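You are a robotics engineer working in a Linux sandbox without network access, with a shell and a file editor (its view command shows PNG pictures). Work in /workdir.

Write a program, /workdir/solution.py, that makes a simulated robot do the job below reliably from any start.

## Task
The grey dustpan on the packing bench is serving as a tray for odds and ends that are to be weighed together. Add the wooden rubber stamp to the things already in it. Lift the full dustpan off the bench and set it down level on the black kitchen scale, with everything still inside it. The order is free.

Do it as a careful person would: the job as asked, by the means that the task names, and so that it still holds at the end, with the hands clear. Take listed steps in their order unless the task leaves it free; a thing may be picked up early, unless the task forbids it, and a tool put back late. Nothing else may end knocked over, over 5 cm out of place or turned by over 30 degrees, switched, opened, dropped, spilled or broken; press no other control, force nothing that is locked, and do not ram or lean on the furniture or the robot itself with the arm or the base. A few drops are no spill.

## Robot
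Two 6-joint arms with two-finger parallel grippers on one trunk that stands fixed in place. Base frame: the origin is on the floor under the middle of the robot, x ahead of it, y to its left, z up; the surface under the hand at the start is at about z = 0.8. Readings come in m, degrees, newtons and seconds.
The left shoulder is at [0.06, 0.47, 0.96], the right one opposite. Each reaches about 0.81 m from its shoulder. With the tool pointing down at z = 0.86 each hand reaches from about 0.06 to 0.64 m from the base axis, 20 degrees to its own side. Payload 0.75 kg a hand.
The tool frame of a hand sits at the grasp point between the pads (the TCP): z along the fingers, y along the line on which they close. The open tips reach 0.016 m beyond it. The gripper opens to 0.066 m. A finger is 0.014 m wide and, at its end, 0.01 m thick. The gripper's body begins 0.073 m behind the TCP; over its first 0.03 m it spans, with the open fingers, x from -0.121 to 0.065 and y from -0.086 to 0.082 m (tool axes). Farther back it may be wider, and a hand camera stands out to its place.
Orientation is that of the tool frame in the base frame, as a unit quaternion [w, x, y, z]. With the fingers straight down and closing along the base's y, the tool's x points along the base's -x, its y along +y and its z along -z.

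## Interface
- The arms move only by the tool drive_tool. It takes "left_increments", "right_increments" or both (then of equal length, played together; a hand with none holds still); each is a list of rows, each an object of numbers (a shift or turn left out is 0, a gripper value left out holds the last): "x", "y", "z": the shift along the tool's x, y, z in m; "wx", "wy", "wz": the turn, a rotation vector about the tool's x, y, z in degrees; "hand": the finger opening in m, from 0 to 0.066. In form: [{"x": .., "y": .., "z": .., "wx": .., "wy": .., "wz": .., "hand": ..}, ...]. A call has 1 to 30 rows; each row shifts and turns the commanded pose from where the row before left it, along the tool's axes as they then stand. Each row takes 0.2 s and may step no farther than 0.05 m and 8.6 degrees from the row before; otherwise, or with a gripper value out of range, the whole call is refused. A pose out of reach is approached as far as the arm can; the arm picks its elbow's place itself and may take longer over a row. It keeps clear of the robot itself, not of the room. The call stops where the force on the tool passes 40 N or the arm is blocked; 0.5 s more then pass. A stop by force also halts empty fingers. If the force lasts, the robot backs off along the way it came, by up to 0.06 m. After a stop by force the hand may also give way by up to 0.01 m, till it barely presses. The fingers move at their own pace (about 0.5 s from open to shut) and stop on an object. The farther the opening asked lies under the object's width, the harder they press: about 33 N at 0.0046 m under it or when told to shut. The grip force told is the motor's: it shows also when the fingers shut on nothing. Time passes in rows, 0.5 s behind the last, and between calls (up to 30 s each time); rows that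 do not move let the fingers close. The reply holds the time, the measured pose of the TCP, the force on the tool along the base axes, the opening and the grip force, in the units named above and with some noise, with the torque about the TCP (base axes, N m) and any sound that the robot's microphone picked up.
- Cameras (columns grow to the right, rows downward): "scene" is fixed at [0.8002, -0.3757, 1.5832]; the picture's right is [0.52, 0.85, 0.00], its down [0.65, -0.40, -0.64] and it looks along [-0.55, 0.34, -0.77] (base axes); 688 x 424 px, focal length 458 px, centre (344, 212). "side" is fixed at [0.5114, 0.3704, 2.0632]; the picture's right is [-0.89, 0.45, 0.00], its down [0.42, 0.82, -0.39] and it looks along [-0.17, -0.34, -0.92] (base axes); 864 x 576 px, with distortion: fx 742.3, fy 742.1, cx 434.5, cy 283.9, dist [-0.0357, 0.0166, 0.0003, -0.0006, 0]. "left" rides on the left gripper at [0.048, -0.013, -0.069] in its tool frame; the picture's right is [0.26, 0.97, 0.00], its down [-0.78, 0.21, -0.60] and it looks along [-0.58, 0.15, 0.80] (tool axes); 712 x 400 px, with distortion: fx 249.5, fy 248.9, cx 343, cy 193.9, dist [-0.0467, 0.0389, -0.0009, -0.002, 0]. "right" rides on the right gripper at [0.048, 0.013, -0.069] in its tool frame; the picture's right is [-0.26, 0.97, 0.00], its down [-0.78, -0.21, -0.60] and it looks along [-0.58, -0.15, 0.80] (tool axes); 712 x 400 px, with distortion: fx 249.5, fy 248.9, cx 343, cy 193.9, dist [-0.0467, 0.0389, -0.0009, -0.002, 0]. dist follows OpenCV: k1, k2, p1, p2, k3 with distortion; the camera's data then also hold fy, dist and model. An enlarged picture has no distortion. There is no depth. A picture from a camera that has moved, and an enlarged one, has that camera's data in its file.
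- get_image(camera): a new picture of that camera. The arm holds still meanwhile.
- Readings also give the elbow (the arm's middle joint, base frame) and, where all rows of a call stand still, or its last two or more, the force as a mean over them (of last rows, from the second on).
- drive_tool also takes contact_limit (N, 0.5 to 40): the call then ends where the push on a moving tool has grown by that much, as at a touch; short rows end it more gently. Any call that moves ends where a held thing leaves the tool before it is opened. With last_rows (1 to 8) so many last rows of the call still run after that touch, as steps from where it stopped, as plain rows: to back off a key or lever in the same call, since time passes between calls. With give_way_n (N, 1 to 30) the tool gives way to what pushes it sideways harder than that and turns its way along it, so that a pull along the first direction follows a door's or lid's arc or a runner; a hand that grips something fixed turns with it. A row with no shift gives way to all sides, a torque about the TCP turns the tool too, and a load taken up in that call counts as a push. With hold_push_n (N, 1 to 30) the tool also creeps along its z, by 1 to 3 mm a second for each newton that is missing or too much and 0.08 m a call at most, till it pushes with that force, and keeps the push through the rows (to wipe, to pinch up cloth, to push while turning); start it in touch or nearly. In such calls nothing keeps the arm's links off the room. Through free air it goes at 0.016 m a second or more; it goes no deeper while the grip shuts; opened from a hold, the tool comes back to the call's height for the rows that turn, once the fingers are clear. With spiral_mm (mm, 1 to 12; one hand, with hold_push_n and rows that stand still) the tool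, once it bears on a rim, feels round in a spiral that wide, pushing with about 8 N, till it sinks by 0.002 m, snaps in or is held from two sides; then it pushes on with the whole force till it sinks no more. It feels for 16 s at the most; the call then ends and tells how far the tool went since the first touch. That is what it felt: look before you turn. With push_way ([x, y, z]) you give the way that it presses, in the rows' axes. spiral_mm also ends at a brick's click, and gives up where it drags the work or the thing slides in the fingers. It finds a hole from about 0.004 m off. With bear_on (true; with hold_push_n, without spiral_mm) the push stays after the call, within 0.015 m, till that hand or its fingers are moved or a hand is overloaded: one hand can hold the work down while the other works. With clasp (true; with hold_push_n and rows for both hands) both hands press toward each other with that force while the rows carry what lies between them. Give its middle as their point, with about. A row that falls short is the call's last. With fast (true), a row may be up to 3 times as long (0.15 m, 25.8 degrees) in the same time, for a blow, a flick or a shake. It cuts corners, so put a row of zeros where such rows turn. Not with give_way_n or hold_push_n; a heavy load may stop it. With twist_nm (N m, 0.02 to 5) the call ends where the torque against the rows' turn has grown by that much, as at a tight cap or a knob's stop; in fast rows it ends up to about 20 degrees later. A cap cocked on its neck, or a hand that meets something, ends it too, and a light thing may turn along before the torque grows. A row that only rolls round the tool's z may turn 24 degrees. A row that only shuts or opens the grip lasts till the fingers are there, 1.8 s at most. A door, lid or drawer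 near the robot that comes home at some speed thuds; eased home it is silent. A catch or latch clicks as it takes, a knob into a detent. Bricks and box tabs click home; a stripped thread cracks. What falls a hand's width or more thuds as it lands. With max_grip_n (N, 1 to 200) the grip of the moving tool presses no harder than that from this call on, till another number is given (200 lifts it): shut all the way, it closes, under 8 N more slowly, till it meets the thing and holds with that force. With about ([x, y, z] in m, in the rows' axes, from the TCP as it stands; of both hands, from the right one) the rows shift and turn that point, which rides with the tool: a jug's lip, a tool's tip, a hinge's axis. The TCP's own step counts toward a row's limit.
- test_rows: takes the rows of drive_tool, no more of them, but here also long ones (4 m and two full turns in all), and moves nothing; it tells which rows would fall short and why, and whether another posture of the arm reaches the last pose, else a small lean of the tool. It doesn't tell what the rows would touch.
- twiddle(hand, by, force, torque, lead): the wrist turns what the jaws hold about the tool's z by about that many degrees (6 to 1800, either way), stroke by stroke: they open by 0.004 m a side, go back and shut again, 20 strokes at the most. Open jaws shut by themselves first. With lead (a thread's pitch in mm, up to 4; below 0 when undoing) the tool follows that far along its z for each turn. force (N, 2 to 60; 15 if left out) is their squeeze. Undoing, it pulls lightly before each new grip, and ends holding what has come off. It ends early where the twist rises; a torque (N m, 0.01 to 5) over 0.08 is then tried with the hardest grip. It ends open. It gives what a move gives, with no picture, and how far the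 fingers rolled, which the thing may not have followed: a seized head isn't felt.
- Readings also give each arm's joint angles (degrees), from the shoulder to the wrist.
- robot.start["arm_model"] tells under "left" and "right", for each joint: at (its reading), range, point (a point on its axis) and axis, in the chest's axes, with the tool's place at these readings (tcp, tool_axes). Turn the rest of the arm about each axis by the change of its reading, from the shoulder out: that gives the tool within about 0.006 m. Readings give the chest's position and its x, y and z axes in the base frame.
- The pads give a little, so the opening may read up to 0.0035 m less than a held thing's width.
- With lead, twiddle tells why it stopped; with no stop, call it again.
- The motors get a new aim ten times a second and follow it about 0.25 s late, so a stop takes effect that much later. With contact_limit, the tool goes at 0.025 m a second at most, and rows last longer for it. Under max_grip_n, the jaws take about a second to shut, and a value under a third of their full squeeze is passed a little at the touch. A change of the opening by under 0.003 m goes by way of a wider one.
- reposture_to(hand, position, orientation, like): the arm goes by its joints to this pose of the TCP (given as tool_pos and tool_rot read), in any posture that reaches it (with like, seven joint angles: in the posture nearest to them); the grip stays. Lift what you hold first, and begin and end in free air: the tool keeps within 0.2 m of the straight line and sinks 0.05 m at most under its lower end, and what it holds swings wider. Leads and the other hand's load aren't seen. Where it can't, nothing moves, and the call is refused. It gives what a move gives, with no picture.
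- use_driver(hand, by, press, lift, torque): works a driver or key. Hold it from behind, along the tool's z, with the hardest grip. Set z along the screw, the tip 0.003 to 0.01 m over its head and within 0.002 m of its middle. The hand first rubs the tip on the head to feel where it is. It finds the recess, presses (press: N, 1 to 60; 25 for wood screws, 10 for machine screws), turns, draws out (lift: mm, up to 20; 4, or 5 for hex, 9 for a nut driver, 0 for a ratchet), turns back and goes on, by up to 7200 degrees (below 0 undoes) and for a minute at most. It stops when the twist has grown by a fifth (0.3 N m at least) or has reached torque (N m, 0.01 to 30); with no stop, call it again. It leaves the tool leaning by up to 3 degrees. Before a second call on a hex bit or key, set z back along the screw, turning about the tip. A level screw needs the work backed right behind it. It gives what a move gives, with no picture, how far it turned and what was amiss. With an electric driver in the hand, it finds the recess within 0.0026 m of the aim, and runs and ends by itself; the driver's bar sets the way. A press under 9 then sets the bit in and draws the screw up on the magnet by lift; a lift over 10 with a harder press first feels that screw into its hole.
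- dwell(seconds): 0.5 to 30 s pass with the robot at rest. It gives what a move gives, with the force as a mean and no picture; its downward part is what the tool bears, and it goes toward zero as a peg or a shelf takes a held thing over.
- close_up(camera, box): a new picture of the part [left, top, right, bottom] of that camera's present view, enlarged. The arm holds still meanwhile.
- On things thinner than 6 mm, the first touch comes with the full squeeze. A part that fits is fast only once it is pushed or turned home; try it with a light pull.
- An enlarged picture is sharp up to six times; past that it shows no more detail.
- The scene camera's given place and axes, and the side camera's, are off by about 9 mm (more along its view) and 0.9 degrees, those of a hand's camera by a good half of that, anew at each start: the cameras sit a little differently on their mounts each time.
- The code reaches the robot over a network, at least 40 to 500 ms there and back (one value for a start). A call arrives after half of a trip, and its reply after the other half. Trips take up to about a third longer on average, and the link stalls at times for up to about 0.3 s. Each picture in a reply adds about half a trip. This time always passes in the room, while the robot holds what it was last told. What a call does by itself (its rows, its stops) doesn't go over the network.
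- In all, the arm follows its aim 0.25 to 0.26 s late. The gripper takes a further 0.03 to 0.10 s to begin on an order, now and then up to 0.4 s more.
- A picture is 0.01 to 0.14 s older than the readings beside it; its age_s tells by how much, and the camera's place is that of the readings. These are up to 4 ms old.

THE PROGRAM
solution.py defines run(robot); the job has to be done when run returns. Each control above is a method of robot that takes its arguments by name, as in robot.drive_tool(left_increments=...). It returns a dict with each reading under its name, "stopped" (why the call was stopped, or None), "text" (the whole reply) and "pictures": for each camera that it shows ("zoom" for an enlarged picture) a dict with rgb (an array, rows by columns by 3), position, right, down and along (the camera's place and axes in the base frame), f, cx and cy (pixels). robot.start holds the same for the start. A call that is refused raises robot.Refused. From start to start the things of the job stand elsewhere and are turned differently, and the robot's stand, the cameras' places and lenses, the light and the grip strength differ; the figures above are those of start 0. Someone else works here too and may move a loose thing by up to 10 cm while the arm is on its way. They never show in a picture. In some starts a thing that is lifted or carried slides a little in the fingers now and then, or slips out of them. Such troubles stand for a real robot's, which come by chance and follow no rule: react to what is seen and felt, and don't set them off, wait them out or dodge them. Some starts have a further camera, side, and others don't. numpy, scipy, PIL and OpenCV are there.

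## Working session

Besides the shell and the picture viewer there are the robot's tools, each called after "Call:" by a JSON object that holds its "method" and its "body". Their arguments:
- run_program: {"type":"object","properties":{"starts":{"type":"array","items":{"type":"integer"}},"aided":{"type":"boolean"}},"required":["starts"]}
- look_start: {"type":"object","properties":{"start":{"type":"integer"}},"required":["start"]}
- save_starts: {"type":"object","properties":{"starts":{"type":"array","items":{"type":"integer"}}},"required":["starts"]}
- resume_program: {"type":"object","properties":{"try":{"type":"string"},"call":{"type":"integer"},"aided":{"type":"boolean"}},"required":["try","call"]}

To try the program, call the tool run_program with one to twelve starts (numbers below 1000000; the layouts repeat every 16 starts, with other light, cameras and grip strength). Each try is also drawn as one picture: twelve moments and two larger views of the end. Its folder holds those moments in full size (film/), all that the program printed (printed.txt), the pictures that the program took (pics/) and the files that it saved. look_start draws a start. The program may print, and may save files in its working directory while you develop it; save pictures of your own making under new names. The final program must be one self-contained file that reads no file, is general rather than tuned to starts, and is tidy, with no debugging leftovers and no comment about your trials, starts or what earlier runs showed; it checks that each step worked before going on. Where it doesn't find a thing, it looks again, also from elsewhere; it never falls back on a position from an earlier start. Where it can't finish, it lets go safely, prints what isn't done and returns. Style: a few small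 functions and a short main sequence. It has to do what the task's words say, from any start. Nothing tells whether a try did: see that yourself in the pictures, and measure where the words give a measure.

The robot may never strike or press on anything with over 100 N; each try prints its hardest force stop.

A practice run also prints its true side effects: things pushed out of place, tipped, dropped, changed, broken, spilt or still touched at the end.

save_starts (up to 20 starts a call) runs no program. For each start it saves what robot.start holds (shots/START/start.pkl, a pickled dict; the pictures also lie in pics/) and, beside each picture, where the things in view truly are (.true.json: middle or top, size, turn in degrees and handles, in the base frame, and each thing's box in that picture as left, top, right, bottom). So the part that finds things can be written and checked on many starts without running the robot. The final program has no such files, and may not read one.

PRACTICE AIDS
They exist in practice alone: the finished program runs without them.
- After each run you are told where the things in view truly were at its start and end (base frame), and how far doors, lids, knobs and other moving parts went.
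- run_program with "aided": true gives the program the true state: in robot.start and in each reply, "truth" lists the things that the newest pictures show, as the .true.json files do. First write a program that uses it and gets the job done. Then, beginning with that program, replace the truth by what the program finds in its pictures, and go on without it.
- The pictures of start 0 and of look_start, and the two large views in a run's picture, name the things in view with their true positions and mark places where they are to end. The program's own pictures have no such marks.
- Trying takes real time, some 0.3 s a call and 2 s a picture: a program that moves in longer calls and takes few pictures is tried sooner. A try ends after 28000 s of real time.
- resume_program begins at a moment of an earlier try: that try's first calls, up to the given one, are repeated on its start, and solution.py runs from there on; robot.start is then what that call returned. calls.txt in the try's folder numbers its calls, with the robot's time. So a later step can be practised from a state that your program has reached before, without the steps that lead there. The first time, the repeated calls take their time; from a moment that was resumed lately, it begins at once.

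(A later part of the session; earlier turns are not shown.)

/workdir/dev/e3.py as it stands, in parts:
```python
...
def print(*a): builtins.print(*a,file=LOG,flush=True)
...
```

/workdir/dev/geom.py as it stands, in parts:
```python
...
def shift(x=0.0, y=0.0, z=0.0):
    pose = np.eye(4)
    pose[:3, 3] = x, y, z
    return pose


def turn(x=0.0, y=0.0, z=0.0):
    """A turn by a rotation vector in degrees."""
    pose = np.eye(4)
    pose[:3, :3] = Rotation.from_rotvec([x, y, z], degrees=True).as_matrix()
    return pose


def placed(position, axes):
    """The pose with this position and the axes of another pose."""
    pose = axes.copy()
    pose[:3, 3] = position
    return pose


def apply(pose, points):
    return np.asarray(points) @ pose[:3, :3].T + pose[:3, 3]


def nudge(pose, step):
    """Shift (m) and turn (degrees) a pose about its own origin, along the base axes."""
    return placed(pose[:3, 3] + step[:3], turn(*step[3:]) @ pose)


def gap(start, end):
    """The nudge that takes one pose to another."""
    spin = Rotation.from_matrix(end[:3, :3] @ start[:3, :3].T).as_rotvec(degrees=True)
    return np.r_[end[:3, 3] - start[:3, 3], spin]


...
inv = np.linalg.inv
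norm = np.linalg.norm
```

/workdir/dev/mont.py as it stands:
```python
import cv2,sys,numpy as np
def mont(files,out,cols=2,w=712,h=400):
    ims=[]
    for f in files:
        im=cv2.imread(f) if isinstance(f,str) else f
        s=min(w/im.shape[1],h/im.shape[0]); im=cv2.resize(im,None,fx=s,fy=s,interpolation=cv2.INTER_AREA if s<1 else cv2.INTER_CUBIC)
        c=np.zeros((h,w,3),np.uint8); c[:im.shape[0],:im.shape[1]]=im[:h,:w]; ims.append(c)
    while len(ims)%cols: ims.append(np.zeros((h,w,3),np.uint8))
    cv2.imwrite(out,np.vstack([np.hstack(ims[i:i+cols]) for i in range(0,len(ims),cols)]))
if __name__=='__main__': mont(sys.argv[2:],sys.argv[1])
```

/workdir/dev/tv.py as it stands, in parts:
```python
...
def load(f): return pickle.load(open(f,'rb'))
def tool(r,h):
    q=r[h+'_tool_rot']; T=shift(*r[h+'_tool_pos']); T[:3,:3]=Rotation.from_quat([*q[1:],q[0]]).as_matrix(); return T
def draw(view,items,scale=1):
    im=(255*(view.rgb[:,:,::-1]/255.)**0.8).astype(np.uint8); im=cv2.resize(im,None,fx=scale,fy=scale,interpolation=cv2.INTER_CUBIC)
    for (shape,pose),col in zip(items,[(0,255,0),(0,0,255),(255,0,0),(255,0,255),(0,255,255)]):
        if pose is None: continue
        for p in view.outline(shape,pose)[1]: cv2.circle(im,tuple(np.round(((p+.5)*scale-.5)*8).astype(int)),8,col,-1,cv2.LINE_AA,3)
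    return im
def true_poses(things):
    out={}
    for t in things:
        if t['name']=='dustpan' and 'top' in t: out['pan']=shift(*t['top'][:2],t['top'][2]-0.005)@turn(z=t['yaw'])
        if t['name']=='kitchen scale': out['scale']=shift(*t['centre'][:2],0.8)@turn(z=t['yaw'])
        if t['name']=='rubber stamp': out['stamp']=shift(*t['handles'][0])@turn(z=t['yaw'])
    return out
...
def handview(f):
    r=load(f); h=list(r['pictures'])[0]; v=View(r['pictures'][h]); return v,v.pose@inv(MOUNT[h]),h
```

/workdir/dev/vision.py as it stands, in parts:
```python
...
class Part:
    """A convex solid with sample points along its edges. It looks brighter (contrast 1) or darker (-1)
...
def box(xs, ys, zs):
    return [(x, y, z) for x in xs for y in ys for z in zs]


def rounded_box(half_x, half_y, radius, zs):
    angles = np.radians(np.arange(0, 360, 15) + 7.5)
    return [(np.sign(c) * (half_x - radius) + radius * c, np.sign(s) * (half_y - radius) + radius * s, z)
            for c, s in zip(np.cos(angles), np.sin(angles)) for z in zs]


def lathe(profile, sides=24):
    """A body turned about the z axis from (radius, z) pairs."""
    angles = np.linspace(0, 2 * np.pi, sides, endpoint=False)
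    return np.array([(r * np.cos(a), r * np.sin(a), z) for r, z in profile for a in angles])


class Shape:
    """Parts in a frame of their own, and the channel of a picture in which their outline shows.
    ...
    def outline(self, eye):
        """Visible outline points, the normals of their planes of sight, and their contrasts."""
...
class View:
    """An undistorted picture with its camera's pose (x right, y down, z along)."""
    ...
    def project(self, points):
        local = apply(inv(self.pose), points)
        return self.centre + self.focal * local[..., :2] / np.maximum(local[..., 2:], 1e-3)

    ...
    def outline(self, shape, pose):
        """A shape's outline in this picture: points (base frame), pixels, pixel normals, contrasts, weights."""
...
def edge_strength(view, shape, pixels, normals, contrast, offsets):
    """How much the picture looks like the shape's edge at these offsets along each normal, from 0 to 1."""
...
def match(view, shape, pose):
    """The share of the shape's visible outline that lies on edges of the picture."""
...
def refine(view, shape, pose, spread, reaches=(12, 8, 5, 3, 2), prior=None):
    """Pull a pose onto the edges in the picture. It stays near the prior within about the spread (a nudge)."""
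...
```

```bash
cd /workdir; cat >> dev/vision.py <<'E'


def edge_maps(view, channel, blur):
    """For twelve directions, how near each pixel is to an edge that gets darker in that direction."""
    image = view.channels[channel]
    slope_x, slope_y = (cv2.Sobel(image, cv2.CV_32F, *order) / 4 * view.usable for order in ((1, 0), (0, 1)))
    size = np.hypot(slope_x, slope_y) + 1e-6
    maps = []
    for angle in np.radians(np.arange(0, 360, 30)):
        fit = np.clip(-(slope_x * np.cos(angle) + slope_y * np.sin(angle)) / size, 0, 1) ** 8 * size ** 2 / (size ** 2 + 0.15)
        fit = cv2.blur(fit.astype(np.float32), (3, 3))
        maps.append(cv2.GaussianBlur(cv2.dilate(fit, np.ones((blur | 1,) * 2, np.uint8)), (0, 0), blur / 2))
    signed = np.array(maps)
    either = np.maximum(signed, np.roll(signed, 6, axis=0))
    return np.concatenate([signed - 0.5 * signed.mean(axis=0), either - 0.5 * either.mean(axis=0)])


def search(view, shape, guesses, spread, tries=3000, keep=8, blur=5):
    """The best pose within the spread (a nudge) of any of the guesses, and its match."""
    maps = edge_maps(view, shape.channel, blur)
    random = np.random.default_rng(0)
    spread = np.asarray(spread, float)
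    found = []
    for guess in guesses:
        points, _, normals, contrast, weights = view.outline(shape, guess)
        if weights.sum() < 0.15:
            continue
        pick = np.searchsorted(np.cumsum(weights), (np.arange(80) + 0.5) / 80 * weights.sum())
        angle = np.degrees(np.arctan2(normals[pick, 1], normals[pick, 0])) + 180 * (contrast[pick] < 0)
        layer = np.round(angle / 30).astype(int) % 12 + 12 * (contrast[pick] == 0)
        steps = random.uniform(-1, 1, (tries, 6)) * spread
        for narrow in (0.25, 0.12, 0):
            turns = Rotation.from_rotvec(steps[:, 3:], degrees=True).as_matrix()
            pixels = view.project((points[pick] - guess[:3, 3]) @ turns.transpose(0, 2, 1) + guess[:3, 3] + steps[:, None, :3])
            columns, rows = np.clip(np.round(pixels), 0, [maps.shape[2] - 1, maps.shape[1] - 1]).astype(int).transpose(2, 0, 1)
            scores = (maps[layer, rows, columns] * view.usable[rows, columns]).mean(axis=1) * min(1, 2 * weights.sum())
            best = steps[np.argsort(-scores)[:max(4, tries // 100)]]
            steps = np.clip(np.concatenate([best, np.repeat(best, 30, axis=0)]), -spread, spread)
            steps[len(best):] += random.normal(size=(30 * len(best), 6)) * spread * narrow
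        found += [(scores.max(), nudge(guess, best[0]), guess)]
    found.sort(key=lambda entry: -entry[0])
    poses = [refine(view, shape, pose, spread + 1e-5, (1.5 * blur, blur, 3, 2, 2), guess) for _, pose, guess in found[:keep]]
    return max(((pose, match(view, shape, pose)) for pose in poses), key=lambda entry: entry[1], default=(None, 0.0))
E
cat > dev/models.py <<'E'
def fingers_shape(opening):
    parts = []
    for side in (-1, 1):
        y = side * opening / 2
        tip = box((-0.0017, 0.0077), (y, y + side * 0.002), [0.016])
        root = box((-0.0184, 0.0244), [y + side * 0.0048], [-0.03]) + box((-0.0114, 0.0174), [y + side * 0.0219], [-0.03])
        parts += [Part(tip + root, -1, 0.002), Part(box((-0.03, 0.03), (y, y + side * 0.03), (-0.024, -0.04)), None)]
    return Shape(parts)

def pan_shape(back=-0.081, h=0.047, knee=-0.04, end=0.122, endh=0.004, lip=0.0907, liph=0.005, t=0.003, rootz=0.037, tipz=0.055, r0=0.0095, r1=0.0115, r2=0.0095, mid=0.04, floor=0.003, half=0.1225, front=0.1335):
    parts = [Part(box([lip], (-half+t, half-t), (0, liph)) + box([front], (-half, half), (0, 0.001)), -1, 0.008),
             Part(box((back, back + t), (-half, half), (0, h)), 0, 0.008)]
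    for ys in ((-half, t - half), (half - t, half)):
        parts.append(Part(box((back, knee), ys, (0, h)) + box([end], ys, (0, endh)), 0, 0.008))
    slope = np.degrees(np.arctan2(tipz - rootz, 0.128))
    parts.append(Part(apply(shift(back, 0, rootz) @ turn(y=slope - 90), lathe([(r0, 0), (r1, mid), (r1, 0.09), (r2, 0.12), (0.004, 0.129)], 12)), 0, 0.008))
    parts.append(Part(box((back, lip), (-half, half), (0, floor)), None))
    return Shape(parts)

def scale_shape(rad=0.022, z0=0.016, dx=0.0, dy=-0.106, hx=0.036, hy=0.0135):
    return Shape([Part(rounded_box(0.12, 0.14, rad, (z0, 0.024)), -1, 0.008),
                  Part(box((dx - hx, dx + hx), (dy - hy, dy + hy), (0.0239, 0.0245)), 1, 0.004)])

def stamp_shape(r=0.0165, n0=0.008, n1=0.007, nz=-0.027, top=-0.044, bot=-0.057, hx=0.031, hy=0.015, rad=0.003):
    ball = [(r * np.sin(a), r * np.cos(a)) for a in np.radians(np.arange(8, 125, 14))] + [(n1, nz)]
    return Shape([Part(lathe(ball, 20), 1), Part(lathe([(n1, nz + 0.002), (n0, top)], 12), 1, 0.003),
                  Part(rounded_box(hx, hy, rad, (bot, top)), 1, 0.003)], 'wood')
E
cat > dev/t2.py <<'E'
exec(open('/workdir/dev/tv.py').read())
S={'pan':pan_shape(),'scale':scale_shape(),'stamp':stamp_shape()}
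data={k:[] for k in S}; ims=[]
F=fingers_shape(0.066)
for s in (4,7,10):
    d=f'runs/004_start{s}/'; tp=true_poses(load(d+'r00_start.pkl')['truth']); fix={}
    for h,f in(('left','r08_leftpan'),('right','r17_rightpan')):
        v,T,_=handview(d+f+'.pkl'); P=refine(v,F,T,[.005]*3+[.5]*3,(40,25,12,6,3,2)); fix[h]=inv(P)@v.pose
    for f in sorted(glob.glob(d+'r*.pkl')):
        k=next((k for k in S if f.endswith(k+'.pkl')),None)
        if not k: continue
        r=load(f); cam=list(r['pictures'])[0]; t=time.time()
        if cam=='zoom':
            v=View(r['pictures']['zoom']); P,m=search(v,S[k],[tp[k]]*2,[.025,.025,.015,1.5,1.5,2],blur=9); e=gap(tp[k],P)
        else:
            v,T,h=handview(f); v.pose=T@fix[h]
            px=v.project(apply(T,np.concatenate([[[x,y*(0.033+dy),z] for x,dy,z in((.008,0,.017),(-.003,0,.017),(.03,.055,-.045),(-.03,0.005,-.045))] for y in(-1,1)]))).astype(np.int32)
            for q in(px[:4],px[4:]): cv2.fillConvexPoly(v.usable,cv2.convexHull(q),0)
            v.usable=cv2.erode(v.usable,np.ones((5,5),np.uint8))
            P,m=search(v,S[k],[tp[k]]*4,[.03,.03,.025,5,5,5],blur=7)
            if P is None: print(f,'not in view'); continue
            e=gap(T,tp[k]@inv(P)@T)
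        print(f[9:],f'{m:.2f} {time.time()-t:.1f}s',(e[:3]*1000).round(),e[3:].round(1))
        if m>.4: data[k].append((v,P))
        if s==7 and cam!='zoom': ims.append(draw(v,[(S[k],P)]))
pickle.dump({k:[(v.__dict__,P) for v,P in L] for k,L in data.items()},open('dev/shapedata.pkl','wb'))
mont(ims[:9],'pics/a.png',3,474,266)
E
python3 dev/t2.py
```

```text
start4/r02_scenepan.pkl 0.71 0.5s [ 3.  1. -2.] [ 0.4 -0.4  0.3]
start4/r03_scenescale.pkl 0.76 0.4s [ 9. -0. -4.] [0.4 1.2 0.2]
start4/r04_scenestamp.pkl 0.74 0.4s [ -2.   3. -15.] [-0.2 -1.4  0.8]
start4/r05_sidepan.pkl 0.77 0.7s [ 6. -2. -0.] [ 0.3 -1.5 -0.1]
start4/r06_sidescale.pkl 0.83 0.8s [ 7. -4.  4.] [-0.  -0.4  0. ]
start4/r07_sidestamp.pkl 0.64 0.6s [  9.  -3. -13.] [ 0.8 -0.9  0.6]
start4/r08_leftpan.pkl 0.83 0.6s [ 10. -14.   4.] [ 4.9  0.  -5.2]
start4/r12_leftpan.pkl 0.72 0.6s [-19.   3.   9.] [ 5.7 -6.7 -6.7]
start4/r13_leftpan.pkl 0.69 0.6s [ 6. -3.  5.] [ 2.8 -1.5 -7.8]
runs/004_start4/r14_rightstamp.pkl not in view
start4/r15_rightstamp.pkl 0.49 0.6s [-6.  3.  3.] [-2.3 -3.3 -0. ]
start4/r16_rightstamp.pkl 0.65 0.6s [-9. -1.  0.] [ 0.8 -5.7  3.3]
start4/r17_rightpan.pkl 0.54 0.6s [ -9. -11.   6.] [-1.  -3.2  3.5]
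start4/r21_rightpan.pkl 0.60 0.7s [ 0.  1. -0.] [-1.9 -2.8  3. ]
start4/r22_rightpan.pkl 0.70 0.6s [1. 8. 9.] [-2.2 -1.8  3. ]
start4/r23_rightpan.pkl 0.66 0.7s [-3.  1.  3.] [-1.2 -3.   4.2]
start4/r24_rightpan.pkl 0.61 0.8s [-5. -9.  1.] [ 0.  -3.2  5.6]
start4/r26_rightscale.pkl 0.84 1.0s [ 6. 11.  2.] [-2.7 -0.5  3. ]
start7/r02_scenepan.pkl 0.76 0.7s [13. -8.  4.] [-0.2 -0.7 -0. ]
start7/r03_scenescale.pkl 0.69 0.4s [27. -1. 19.] [-0.4 -0.2 -0.2]
start7/r04_scenestamp.pkl 0.53 0.4s [ -2. -14. -17.] [ 1.5 -0.7 -3.8]
start7/r05_sidepan.pkl 0.71 0.7s [  0. -17.  -2.] [-0.9  1.4  0.5]
start7/r06_sidescale.pkl 0.68 0.6s [  3. -16.  -3.] [-0.3  2.6 -0.1]
start7/r07_sidestamp.pkl 0.59 0.7s [  2. -15.  -9.] [ 1.3  2.4 -0.2]
start7/r08_leftpan.pkl 0.82 0.6s [13. -9.  1.] [ 3.2  1.3 -0.5]
start7/r12_leftpan.pkl 0.80 0.6s [-0.  2. -2.] [ 1.4 -1.8 -1.6]
start7/r13_leftpan.pkl 0.71 0.6s [ 6. -1.  4.] [ 1.5 -0.1 -1.7]
runs/004_start7/r14_rightstamp.pkl not in view
start7/r15_rightstamp.pkl 0.56 0.5s [-10.  -3.  12.] [ 2.7 -2.3 -0.6]
start7/r16_rightstamp.pkl 0.68 0.6s [-9. -5.  9.] [ 3.4 -2.6 -1.2]
start7/r17_rightpan.pkl 0.59 0.6s [-24.  15.   8.] [ 0.9 -1.6 -1.9]
start7/r21_rightpan.pkl 0.67 0.6s [-6.  5.  9.] [ 2.   1.3 -0.7]
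start7/r22_rightpan.pkl 0.65 1.0s [-6.  5.  8.] [3.2 0.7 0. ]
start7/r23_rightpan.pkl 0.69 0.9s [-9.  3. 12.] [3.1 2.5 0.9]
start7/r24_rightpan.pkl 0.63 0.7s [-9.  4.  9.] [3.3 2.2 1.1]
start7/r26_rightscale.pkl 0.83 0.6s [ 4. 12.  4.] [ 0.5 -0.1 -1.8]
start10/r02_scenepan.pkl 0.73 0.4s [-1. -3.  5.] [-3.   0.5  1.9]
start10/r03_scenescale.pkl 0.67 0.4s [  4. -10.   5.] [-1.6  0.1  1.1]
start10/r04_scenestamp.pkl 0.63 0.4s [  3. -12.  -3.] [ 1.7 -0.6  0.2]
start10/r05_sidepan.pkl 0.74 0.7s [ -9.   9. -12.] [ 0.2 -0.3  0.3]
start10/r06_sidescale.pkl 0.76 0.6s [ -4.  10. -18.] [-0.6  1.4 -0. ]
start10/r07_sidestamp.pkl 0.69 0.8s [  4.  -1. -44.] [0.7 1.2 0.2]
start10/r08_leftpan.pkl 0.82 0.6s [ 14. -15.   3.] [ 3.5  1.4 -0.1]
start10/r12_leftpan.pkl 0.79 0.6s [-0.  2. -2.] [ 1.4 -2.2 -1.7]
start10/r13_leftpan.pkl 0.70 0.6s [ 5. -2.  3.] [ 1.  -0.5 -1.8]
runs/004_start10/r14_rightstamp.pkl not in view
start10/r15_rightstamp.pkl 0.56 0.7s [-3. -9.  2.] [ 1.8 -1.8  1.7]
start10/r16_rightstamp.pkl 0.70 0.6s [ -4. -10.  -2.] [ 2.1 -2.6  3.2]
start10/r17_rightpan.pkl 0.66 0.6s [  7. -13.  -1.] [-1.6  0.5  3.3]
start10/r21_rightpan.pkl 0.69 0.6s [ 8. -7.  7.] [-2.9  2.8  1.7]
start10/r22_rightpan.pkl 0.70 0.6s [11. -6.  7.] [-2.9  1.7  1.8]
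start10/r23_rightpan.pkl 0.65 0.6s [ 11. -11.   2.] [-2.8 -0.4  1.9]
start10/r24_rightpan.pkl 0.63 0.8s [ 15. -14.  -3.] [-1.6 -1.   3.4]
start10/r26_rightscale.pkl 0.86 0.7s [6. 8. 2.] [-0.3  3.6  3.4]
```

```bash
cd /workdir; cat > dev/tune.py <<'E'
exec(open('/workdir/dev/tv.py').read())
import inspect
k=sys.argv[1]; fn={'pan':pan_shape,'scale':scale_shape,'stamp':stamp_shape}[k]
par={n:p.default for n,p in inspect.signature(fn).parameters.items()}
free=[n for n in par if n not in('half','front','floor','r')]
D=[]
for d,P in load('dev/shapedata.pkl')[k]:
    v=View.__new__(View); v.__dict__=d; D.append([v,P])
def sharp(v,S,P):
    _,px,n,c,w=v.outline(S,P); 
    return edge_strength(v,S,px,n,c,np.array([0.])).ravel()**2@w/w.sum()
def score(par,update=False):
    S=fn(**par); tot=0
    for e in D:
        P=refine(e[0],S,e[1],[.02]*3+[5]*3,(3,2) if not update else (5,3,2,2))
        if update: e[1]=P
        tot+=sharp(e[0],S,P)
    return tot/len(D)
t0=time.time()
for step in (0.002,0.001,0.001,0.0005):
    score(par,True); best=score(par)
    for n in free:
        for sg in(1,-1):
            moved=False
            while time.time()-t0<540:
                q=dict(par); q[n]+=sg*step*(4 if n in('mid','knee') else 1)
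                if n in('t','endh','liph','rad') and q[n]<0.0009: break
                s=score(q)
                if s>best+2e-4: best,par,moved=s,q,True
                else: break
            if moved: break
    print(k,round(best,3),', '.join(f'{n}={x:.4f}' for n,x in par.items()),flush=True)
E
export OMP_NUM_THREADS=1 OPENBLAS_NUM_THREADS=1; python3 dev/tune.py pan > pics/t_pan.txt & (python3 dev/tune.py scale; python3 dev/tune.py stamp); wait; cat pics/t_pan.txt
```

```text
scale 0.663 rad=0.0240, z0=0.0140, dx=0.0040, dy=-0.1060, hx=0.0260, hy=0.0115
scale 0.678 rad=0.0240, z0=0.0120, dx=0.0050, dy=-0.1070, hx=0.0260, hy=0.0125
scale 0.681 rad=0.0230, z0=0.0120, dx=0.0050, dy=-0.1070, hx=0.0260, hy=0.0125
scale 0.681 rad=0.0230, z0=0.0120, dx=0.0050, dy=-0.1070, hx=0.0260, hy=0.0120
stamp 0.448 r=0.0165, n0=0.0100, n1=0.0070, nz=-0.0270, top=-0.0440, bot=-0.0570, hx=0.0310, hy=0.0150, rad=0.0030
stamp 0.451 r=0.0165, n0=0.0100, n1=0.0060, nz=-0.0270, top=-0.0440, bot=-0.0570, hx=0.0320, hy=0.0150, rad=0.0040
stamp 0.452 r=0.0165, n0=0.0100, n1=0.0060, nz=-0.0270, top=-0.0440, bot=-0.0570, hx=0.0320, hy=0.0150, rad=0.0040
stamp 0.454 r=0.0165, n0=0.0100, n1=0.0065, nz=-0.0270, top=-0.0445, bot=-0.0575, hx=0.0320, hy=0.0150, rad=0.0035
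pan 0.572 back=-0.0790, h=0.0430, knee=-0.0320, end=0.1200, endh=0.0020, lip=0.0907, liph=0.0110, t=0.0010, rootz=0.0390, tipz=0.0510, r0=0.0115, r1=0.0115, r2=0.0115, mid=0.0400, floor=0.0030, half=0.1225, front=0.1335
pan 0.581 back=-0.0800, h=0.0440, knee=-0.0320, end=0.1210, endh=0.0020, lip=0.0907, liph=0.0100, t=0.0010, rootz=0.0410, tipz=0.0510, r0=0.0115, r1=0.0125, r2=0.0105, mid=0.0440, floor=0.0030, half=0.1225, front=0.1335
pan 0.586 back=-0.0810, h=0.0450, knee=-0.0320, end=0.1210, endh=0.0020, lip=0.0897, liph=0.0100, t=0.0010, rootz=0.0420, tipz=0.0510, r0=0.0115, r1=0.0125, r2=0.0105, mid=0.0440, floor=0.0030, half=0.1225, front=0.1335
pan 0.589 back=-0.0820, h=0.0450, knee=-0.0320, end=0.1205, endh=0.0015, lip=0.0897, liph=0.0105, t=0.0010, rootz=0.0420, tipz=0.0510, r0=0.0115, r1=0.0125, r2=0.0105, mid=0.0440, floor=0.0030, half=0.1225, front=0.1335
```

```bash
cd /workdir; sed -i 's/^def pan_shape(.*/def pan_shape(back=-0.0815, h=0.045, knee=-0.032, end=0.1205, endh=0.0015, lip=0.0897, liph=0.0105, t=0.0015, rootz=0.042, tipz=0.051, r0=0.0115, r1=0.0125, r2=0.0105, mid=0.044, floor=0.003, half=0.1225, front=0.1335):/; s/^def scale_shape(.*/def scale_shape(rad=0.023, z0=0.012, dx=0.005, dy=-0.107, hx=0.030, hy=0.012):/; s/^def stamp_shape(.*/def stamp_shape(r=0.0165, n0=0.009, n1=0.0065, nz=-0.027, top=-0.0445, bot=-0.0575, hx=0.0315, hy=0.0152, rad=0.0035):/' dev/models.py
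python3 dev/t2.py | grep -v "scene\|side" | grep "start4\|start10"; cat > dev/t3.py <<'E'
exec(open('/workdir/dev/tv.py').read())
S={'pan':pan_shape(),'scale':scale_shape(),'stamp':stamp_shape()}
D=load('dev/shapedata.pkl'); ims=[]
for k,i,crop in(('pan',9+1,None),('pan',18+1,None),('scale',3,None),('stamp',3,(0,150,220,490)),('stamp',7,(0,150,220,490)),('stamp',4,None)):
    d,P=D[k][i]; v=View.__new__(View); v.__dict__=d
    if crop:
        im=draw(v,[(S[k],P)],3)[crop[0]*3:crop[1]*3,crop[2]*3:crop[3]*3]
        w=cv2.resize((v.channels['wood'][crop[0]:crop[1],crop[2]:crop[3]]*127).astype(np.uint8),None,fx=1,fy=1); im[-w.shape[0]:,:w.shape[1]]=w[...,None]
    else: im=draw(v,[(S[k],P)])
    ims.append(im)
mont(ims,'pics/a.png')
E
python3 dev/t3.py
```

```text
start4/r08_leftpan.pkl 0.84 0.6s [-1. -8.  6.] [ 3.9 -1.9 -5.6]
start4/r12_leftpan.pkl 0.82 0.6s [-2. -0. -3.] [ 4.1 -5.  -7.6]
start4/r13_leftpan.pkl 0.70 0.7s [ 2. -5.  3.] [ 3.4 -2.3 -7.9]
runs/004_start4/r14_rightstamp.pkl not in view
start4/r15_rightstamp.pkl 0.48 0.6s [-7.  2.  3.] [-1.6 -4.   1.1]
start4/r16_rightstamp.pkl 0.65 0.6s [-9. -0.  1.] [ 0.4 -5.3  3.2]
start4/r17_rightpan.pkl 0.53 0.6s [-3. -4.  0.] [-1.1 -3.2  3.5]
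start4/r21_rightpan.pkl 0.62 0.6s [-0.  3.  8.] [-2.  -0.9  3.1]
start4/r22_rightpan.pkl 0.74 0.6s [-2.  5. -1.] [-1.6 -3.5  3.3]
start4/r23_rightpan.pkl 0.72 0.7s [-5.  3. -1.] [-1.3 -3.7  4. ]
start4/r24_rightpan.pkl 0.69 0.6s [-2.  4. -5.] [-0.7 -4.3  4.6]
start4/r26_rightscale.pkl 0.89 0.6s [ 8. -0.  2.] [-0.6 -0.4  3.9]
start10/r08_leftpan.pkl 0.84 0.6s [-4. -7.  5.] [ 1.9 -1.6 -0.6]
start10/r12_leftpan.pkl 0.82 0.6s [-1.  0. -2.] [ 1.8 -2.4 -1.8]
start10/r13_leftpan.pkl 0.73 0.6s [17. -2. 38.] [-0.   6.1 -2.2]
runs/004_start10/r14_rightstamp.pkl not in view
start10/r15_rightstamp.pkl 0.56 0.6s [-2. -9.  2.] [ 1.3 -1.7  1.8]
start10/r16_rightstamp.pkl 0.70 0.6s [-4. -9. -1.] [ 1.5 -2.1  3.2]
start10/r17_rightpan.pkl 0.77 0.6s [  8. -16.  -2.] [-1.3  0.5  3.7]
start10/r21_rightpan.pkl 0.69 0.6s [ 7. -6.  5.] [-3.   2.2  1.6]
start10/r22_rightpan.pkl 0.74 0.6s [ 7. -7. -4.] [-2.5 -0.2  1.8]
start10/r23_rightpan.pkl 0.72 0.6s [10. -9. -3.] [-2.5 -1.3  1.8]
start10/r24_rightpan.pkl 0.72 0.6s [12. -8. -6.] [-2.2 -1.7  1.9]
start10/r26_rightscale.pkl 0.90 0.6s [ 7. -2.  2.] [1.5 3.6 4.2]
```

View /workdir/pics/a.png

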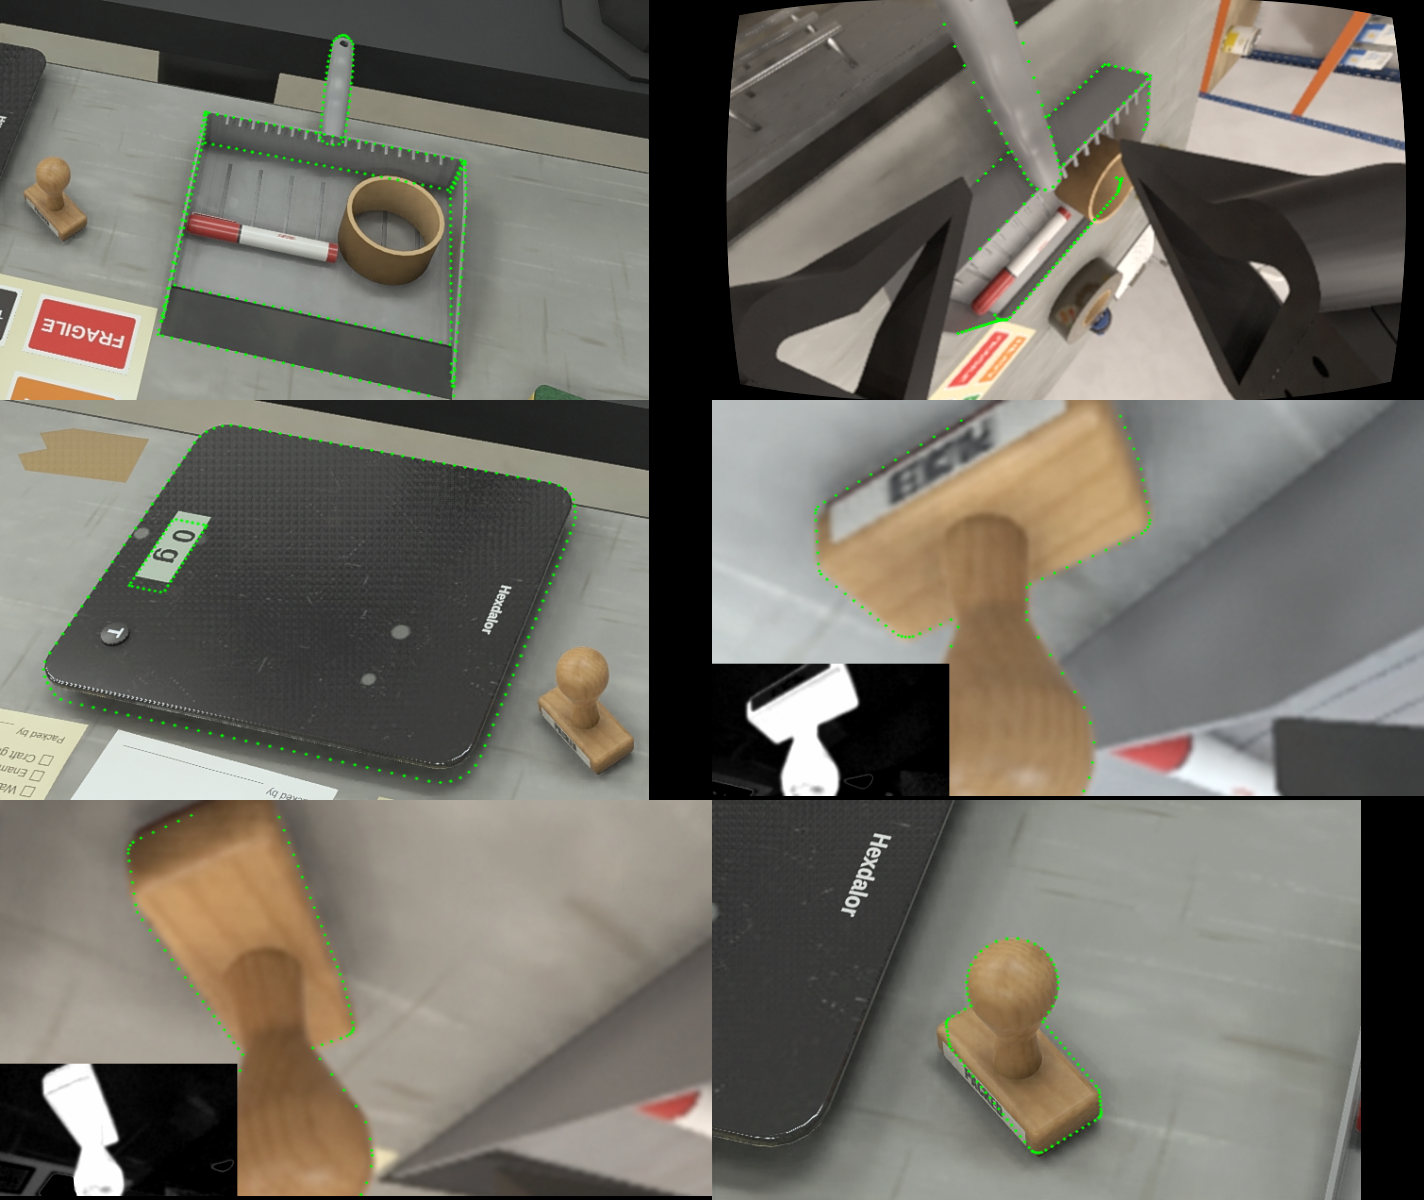

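```bash
cd /workdir
cat > dev/kin.py <<'E'
class Chain:
    """An arm's kinematics, from the robot's own description of it."""

    def __init__(self, start, side):
        model = start['arm_model'][side]
        chest = shift(*start['chest position'])
        chest[:3, :3] = np.array(start['chest axes']).T
        self.used = [i for i, (low, high) in enumerate(model['range']) if high > low]
        self.at, self.limits, axes, points = (np.array(model[key], float)[self.used] for key in ('at', 'range', 'axis', 'point'))
        self.axes = axes @ chest[:3, :3].T / norm(axes, axis=1, keepdims=True)
        self.points = apply(chest, points)
        self.tool = shift(*model['tcp'])
        self.tool[:3, :3] = Rotation.from_matrix(np.array(model['tool_axes']).T).as_matrix()
        self.tool = chest @ self.tool

    def forward(self, joints):
        """The tool's pose, and its nudge for one degree of each joint."""
        pose, axes, points = np.eye(4), [], []
        for axis, point, angle in zip(self.axes, self.points, joints - self.at):
            axes.append(pose[:3, :3] @ axis)
            points.append(apply(pose, point))
            pose = pose @ shift(*point) @ turn(*axis * angle) @ shift(*-point)
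        pose = pose @ self.tool
        return pose, np.c_[np.cross(np.radians(axes), pose[:3, 3] - points), axes].T

    def solve(self, pose, joints):
        """The joint angles for a pose, found from those given; None if it is out of reach."""
        for _ in range(30):
            reached, slopes = self.forward(joints)
            miss = gap(reached, pose)
            if norm(miss[:3]) < 2e-4 and norm(miss[3:]) < 0.05:
                return joints
            step = np.linalg.lstsq(slopes, miss, rcond=None)[0]
            joints = np.clip(joints + step * min(1, 25 / np.abs(step).max()), *self.limits.T)
        return None
E
cat > dev/e4.py <<'E'
import json
def run(robot):
    st=robot.start; out=[]; rng=np.random.default_rng(1)
    for h,base in(('right',placed([0.36,-0.05,1.0],turn(x=35)@turn(y=-20)@turn(y=180))),('left',placed([0.36,0.12,1.05],turn(y=180)))):
        q=st[h+'_tool_rot']; cmd=shift(*st[h+'_tool_pos']); cmd[:3,:3]=Rotation.from_quat([*q[1:],q[0]]).as_matrix()
        far=nudge(base,np.array([-0.15,-0.35 if h=='right' else 0.25,0.1,0,0,0]))
        for i in range(15):
            tgt=base if i==0 else far if i==14 else nudge(base,rng.uniform(-1,1,6)*[.06,.06,.05,10,10,10])
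            g=gap(cmd,tgt); n=int(np.ceil(max(norm(g[:3])/0.025,norm(g[3:])/5,1))); rows=[]
            for k in range(n):
                nxt=nudge(cmd,g/n); d=gap(np.eye(4),inv(cmd)@nxt); rows.append(dict(zip(('x','y','z','wx','wy','wz'),map(float,d)))); cmd=nxt
            r=robot.drive_tool(**{h+'_increments':rows}); out.append((h,cmd,r))
    pickle.dump((st,out),open('fr.pkl','wb'))
E
(echo "import pickle"; cat dev/geom.py dev/e4.py) > solution.py
```

```text
(no output)
```

Call:
{"method": "run_program", "body": {"starts": [3,21], "aided": true}}

```text
start 3: the program ran to its end; ended at 56 s after 30 calls; force stops 0; side effects: none; picture: runs/005_start3/film.png
truly, at the start (base frame, m): rubber stamp middle [0.468, -0.102, 0.839], turned 81.0 degrees; dustpan top [0.45, 0.137, 0.805], turned 0.0 degrees; dustpan middle [0.412, 0.137, 0.832], turned 0.0 degrees; kitchen scale pan top [0.425, -0.282, 0.824], turned 0.0 degrees; marker pen middle [0.475, 0.087, 0.813], turned -90.0 degrees; empty tape core middle [0.45, 0.198, 0.828], turned -90.0 degrees; kitchen scale middle [0.425, -0.3, 0.812], turned 0.0 degrees; fragile label middle [0.598, -0.047, 0.801], turned -90.0 degrees; this way up label middle [0.598, -0.153, 0.801], turned -90.0 degrees; kitchen scale tare button middle [0.503, -0.406, 0.825], slid to -0.0 (shut 0.0, open 0.002); label backing sheet middle [0.635, -0.1, 0.8], turned -90.0 degrees; packing slip middle [0.61, -0.312, 0.8]; heavy label middle [0.671, -0.047, 0.801], turned -90.0 degrees; sponge middle [0.62, 0.34, 0.816]; checked label middle [0.671, -0.153, 0.801], turned -90.0 degrees
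truly, at the end (base frame, m): rubber stamp middle [0.468, -0.102, 0.839], turned 81.0 degrees; dustpan top [0.45, 0.137, 0.805], turned 0.0 degrees; dustpan middle [0.412, 0.137, 0.832], turned 0.0 degrees; kitchen scale pan top [0.425, -0.282, 0.824], turned 0.0 degrees; kitchen scale middle [0.425, -0.3, 0.812], turned 0.0 degrees; kitchen scale tare button middle [0.503, -0.406, 0.825], slid to -0.0 (shut 0.0, open 0.002); empty tape core middle [0.45, 0.198, 0.828], turned -90.0 degrees
truly, parts that move: kitchen scale tare button slides from 0 (shut) to 2 (open) mm: -0 at the start, -0 to -0 on the way, -0 at the end

start 21: the program ran to its end; ended at 48 s after 30 calls; force stops 0; side effects: none; picture: runs/005_start21/film.png
truly, at the start (base frame, m): rubber stamp middle [0.454, 0.021, 0.839], turned -11.0 degrees; dustpan top [0.45, 0.187, 0.805], turned 0.0 degrees; dustpan middle [0.412, 0.187, 0.832], turned 0.0 degrees; kitchen scale pan top [0.425, -0.232, 0.824], turned 0.0 degrees; kitchen scale middle [0.425, -0.25, 0.812], turned 0.0 degrees; empty tape core middle [0.45, 0.248, 0.828], turned -90.0 degrees; marker pen middle [0.475, 0.137, 0.813], turned -90.0 degrees; kitchen scale tare button middle [0.503, -0.356, 0.825], slid to -0.0 (shut 0.0, open 0.002); this way up label middle [0.598, -0.103, 0.801], turned -90.0 degrees; fragile label middle [0.598, 0.003, 0.801], turned -90.0 degrees; packing slip middle [0.61, -0.262, 0.8]; label backing sheet middle [0.635, -0.05, 0.8], turned -90.0 degrees; checked label middle [0.671, -0.103, 0.801], turned -90.0 degrees; heavy label middle [0.671, 0.003, 0.801], turned -90.0 degrees
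truly, at the end (base frame, m): rubber stamp middle [0.454, 0.021, 0.839], turned -11.0 degrees; dustpan top [0.45, 0.187, 0.805], turned 0.0 degrees; dustpan middle [0.412, 0.187, 0.832], turned 0.0 degrees; kitchen scale pan top [0.425, -0.232, 0.824], turned 0.0 degrees; kitchen scale middle [0.425, -0.25, 0.812], turned 0.0 degrees; kitchen scale tare button middle [0.503, -0.356, 0.825], slid to -0.0 (shut 0.0, open 0.002); empty tape core middle [0.45, 0.248, 0.828], turned -90.0 degrees
truly, parts that move: kitchen scale tare button slides from 0 (shut) to 2 (open) mm: -0 at the start, -0 to -0 on the way, -0 at the end
```

```bash
cd /workdir; cat > dev/t4.py <<'E'
exec(open('/workdir/dev/tv.py').read()); exec(open('/workdir/dev/kin.py').read())
np.set_printoptions(precision=2)
for f in sorted(glob.glob('runs/*/fr.pkl')):
    st,out=load(f)
    for h in('right','left'):
        C=Chain(st,h); prev=np.array(st[h+'_joint angles'])[C.used]; L=[]
        for hh,cmd,r in out:
            if hh!=h: continue
            q=np.array(r[h+'_joint angles'])[C.used]; qm=C.solve(tool(r,h),q); qc=C.solve(cmd,q)
            if qc is None: continue
            L.append((qc-qm,qc-prev,np.abs(gap(C.forward(q)[0],tool(r,h))[:3]).max())); prev=qc
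        lead=np.array([l[0] for l in L]); dq=np.array([l[1] for l in L])
        print(f,h,'fk err',max(l[2] for l in L).round(4))
        for j in range(6):
            a=lead[dq[:,j]>4,j]; b=lead[dq[:,j]<-4,j]; print('  ',j,'up',a[:6],'down',b[:6])
E
python3 dev/t4.py
```

```text
runs/005_start21/fr.pkl right fk err 0.0006
   0 up [0.11 0.21 0.17 0.24 0.48] down [-0.08 -0.3  -0.2  -0.08 -0.27 -0.13]
   1 up [0.81 0.7  0.93 0.92 0.93] down [-1.2  -1.14 -1.19 -0.93 -0.28]
   2 up [ 0.43  0.45  0.67  0.57  0.47 -0.37] down [-0.72 -0.5  -0.59 -0.68 -0.9 ]
   3 up [-0.08 -0.3   0.51  0.92  0.05  0.54] down [-0.12 -0.28  0.01 -0.18 -0.69 -1.68]
   4 up [ 0.5   0.31 -0.04  0.01  0.18 -0.93] down [-0.61 -0.93 -0.57 -0.14 -0.87 -0.51]
   5 up [-0.01 -0.09  0.19 -0.09  0.21  0.66] down [-0.01 -0.5  -0.21 -0.57 -0.03 -0.47]
runs/005_start21/fr.pkl left fk err 0.0005
   0 up [0.22 0.15 0.33] down [-0.03 -0.13 -0.   -0.06  0.14  0.49]
   1 up [0.55 0.09 0.85 0.16 0.49 0.42] down [-2.13 -1.62 -1.4  -1.75  0.07]
   2 up [1.37 0.68 1.04 0.29 0.26 0.52] down [-0.36  0.24 -1.02  0.3  -0.32 -0.22]
   3 up [ 0.1  -0.48] down [-0.4  -0.56]
   4 up [ 0.66 -0.27  0.32  0.34 -0.31  0.09] down [-0.67 -0.87 -0.17 -0.29 -0.31]
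   5 up [0.19 0.32 0.2  0.21 0.28] down [-0.05 -0.3  -0.19 -0.21 -0.11  0.1 ]
runs/005_start3/fr.pkl right fk err 0.0007
   0 up [-0.11  0.27  0.08 -0.04  0.48] down [ 0.11 -0.63 -0.33 -0.07 -0.16 -0.07]
   1 up [0.73 0.65 0.87 0.48 0.67] down [-1.31 -1.8  -1.55 -0.25]
   2 up [ 0.74  0.45  1.03  0.88  1.08 -0.07] down [-0.89 -0.97 -0.98 -0.01 -0.6 ]
   3 up [ 0.06 -0.77  0.92  0.94  0.23 -0.06] down [ 1.36  0.25  0.19  0.45 -0.28 -1.14]
   4 up [ 0.54  0.67  0.22 -0.2   0.13 -1.69] down [-1.07 -1.25 -0.63 -0.49 -1.12 -1.03]
   5 up [-0.08 -1.39 -0.27 -0.14 -0.77  0.69] down [ 0.26 -1.14 -0.28 -1.07  0.09 -0.03]
runs/005_start3/fr.pkl left fk err 0.0006
   0 up [ 0.22 -0.06  0.36] down [-0.36 -0.13 -0.44 -0.4  -0.1   0.11]
   1 up [1.02 0.6  1.56 0.99 1.36] down [-2.06 -1.24 -1.03 -1.57  0.13]
   2 up [ 1.07  0.01 -0.99  0.02 -0.27  1.02] down [-1.   -0.62 -2.05 -0.77 -1.29]
   3 up [ 0.01 -0.17] down [-0.2 -0.3]
   4 up [0.09 0.15 0.52 0.95 0.62 1.38] down [-0.93  0.33 -0.17 -0.32 -1.06]
   5 up [ 0.29  0.02  0.37 -0.12  0.47] down [-0.14 -0.2  -0.38 -0.53  0.01 -0.07]
```

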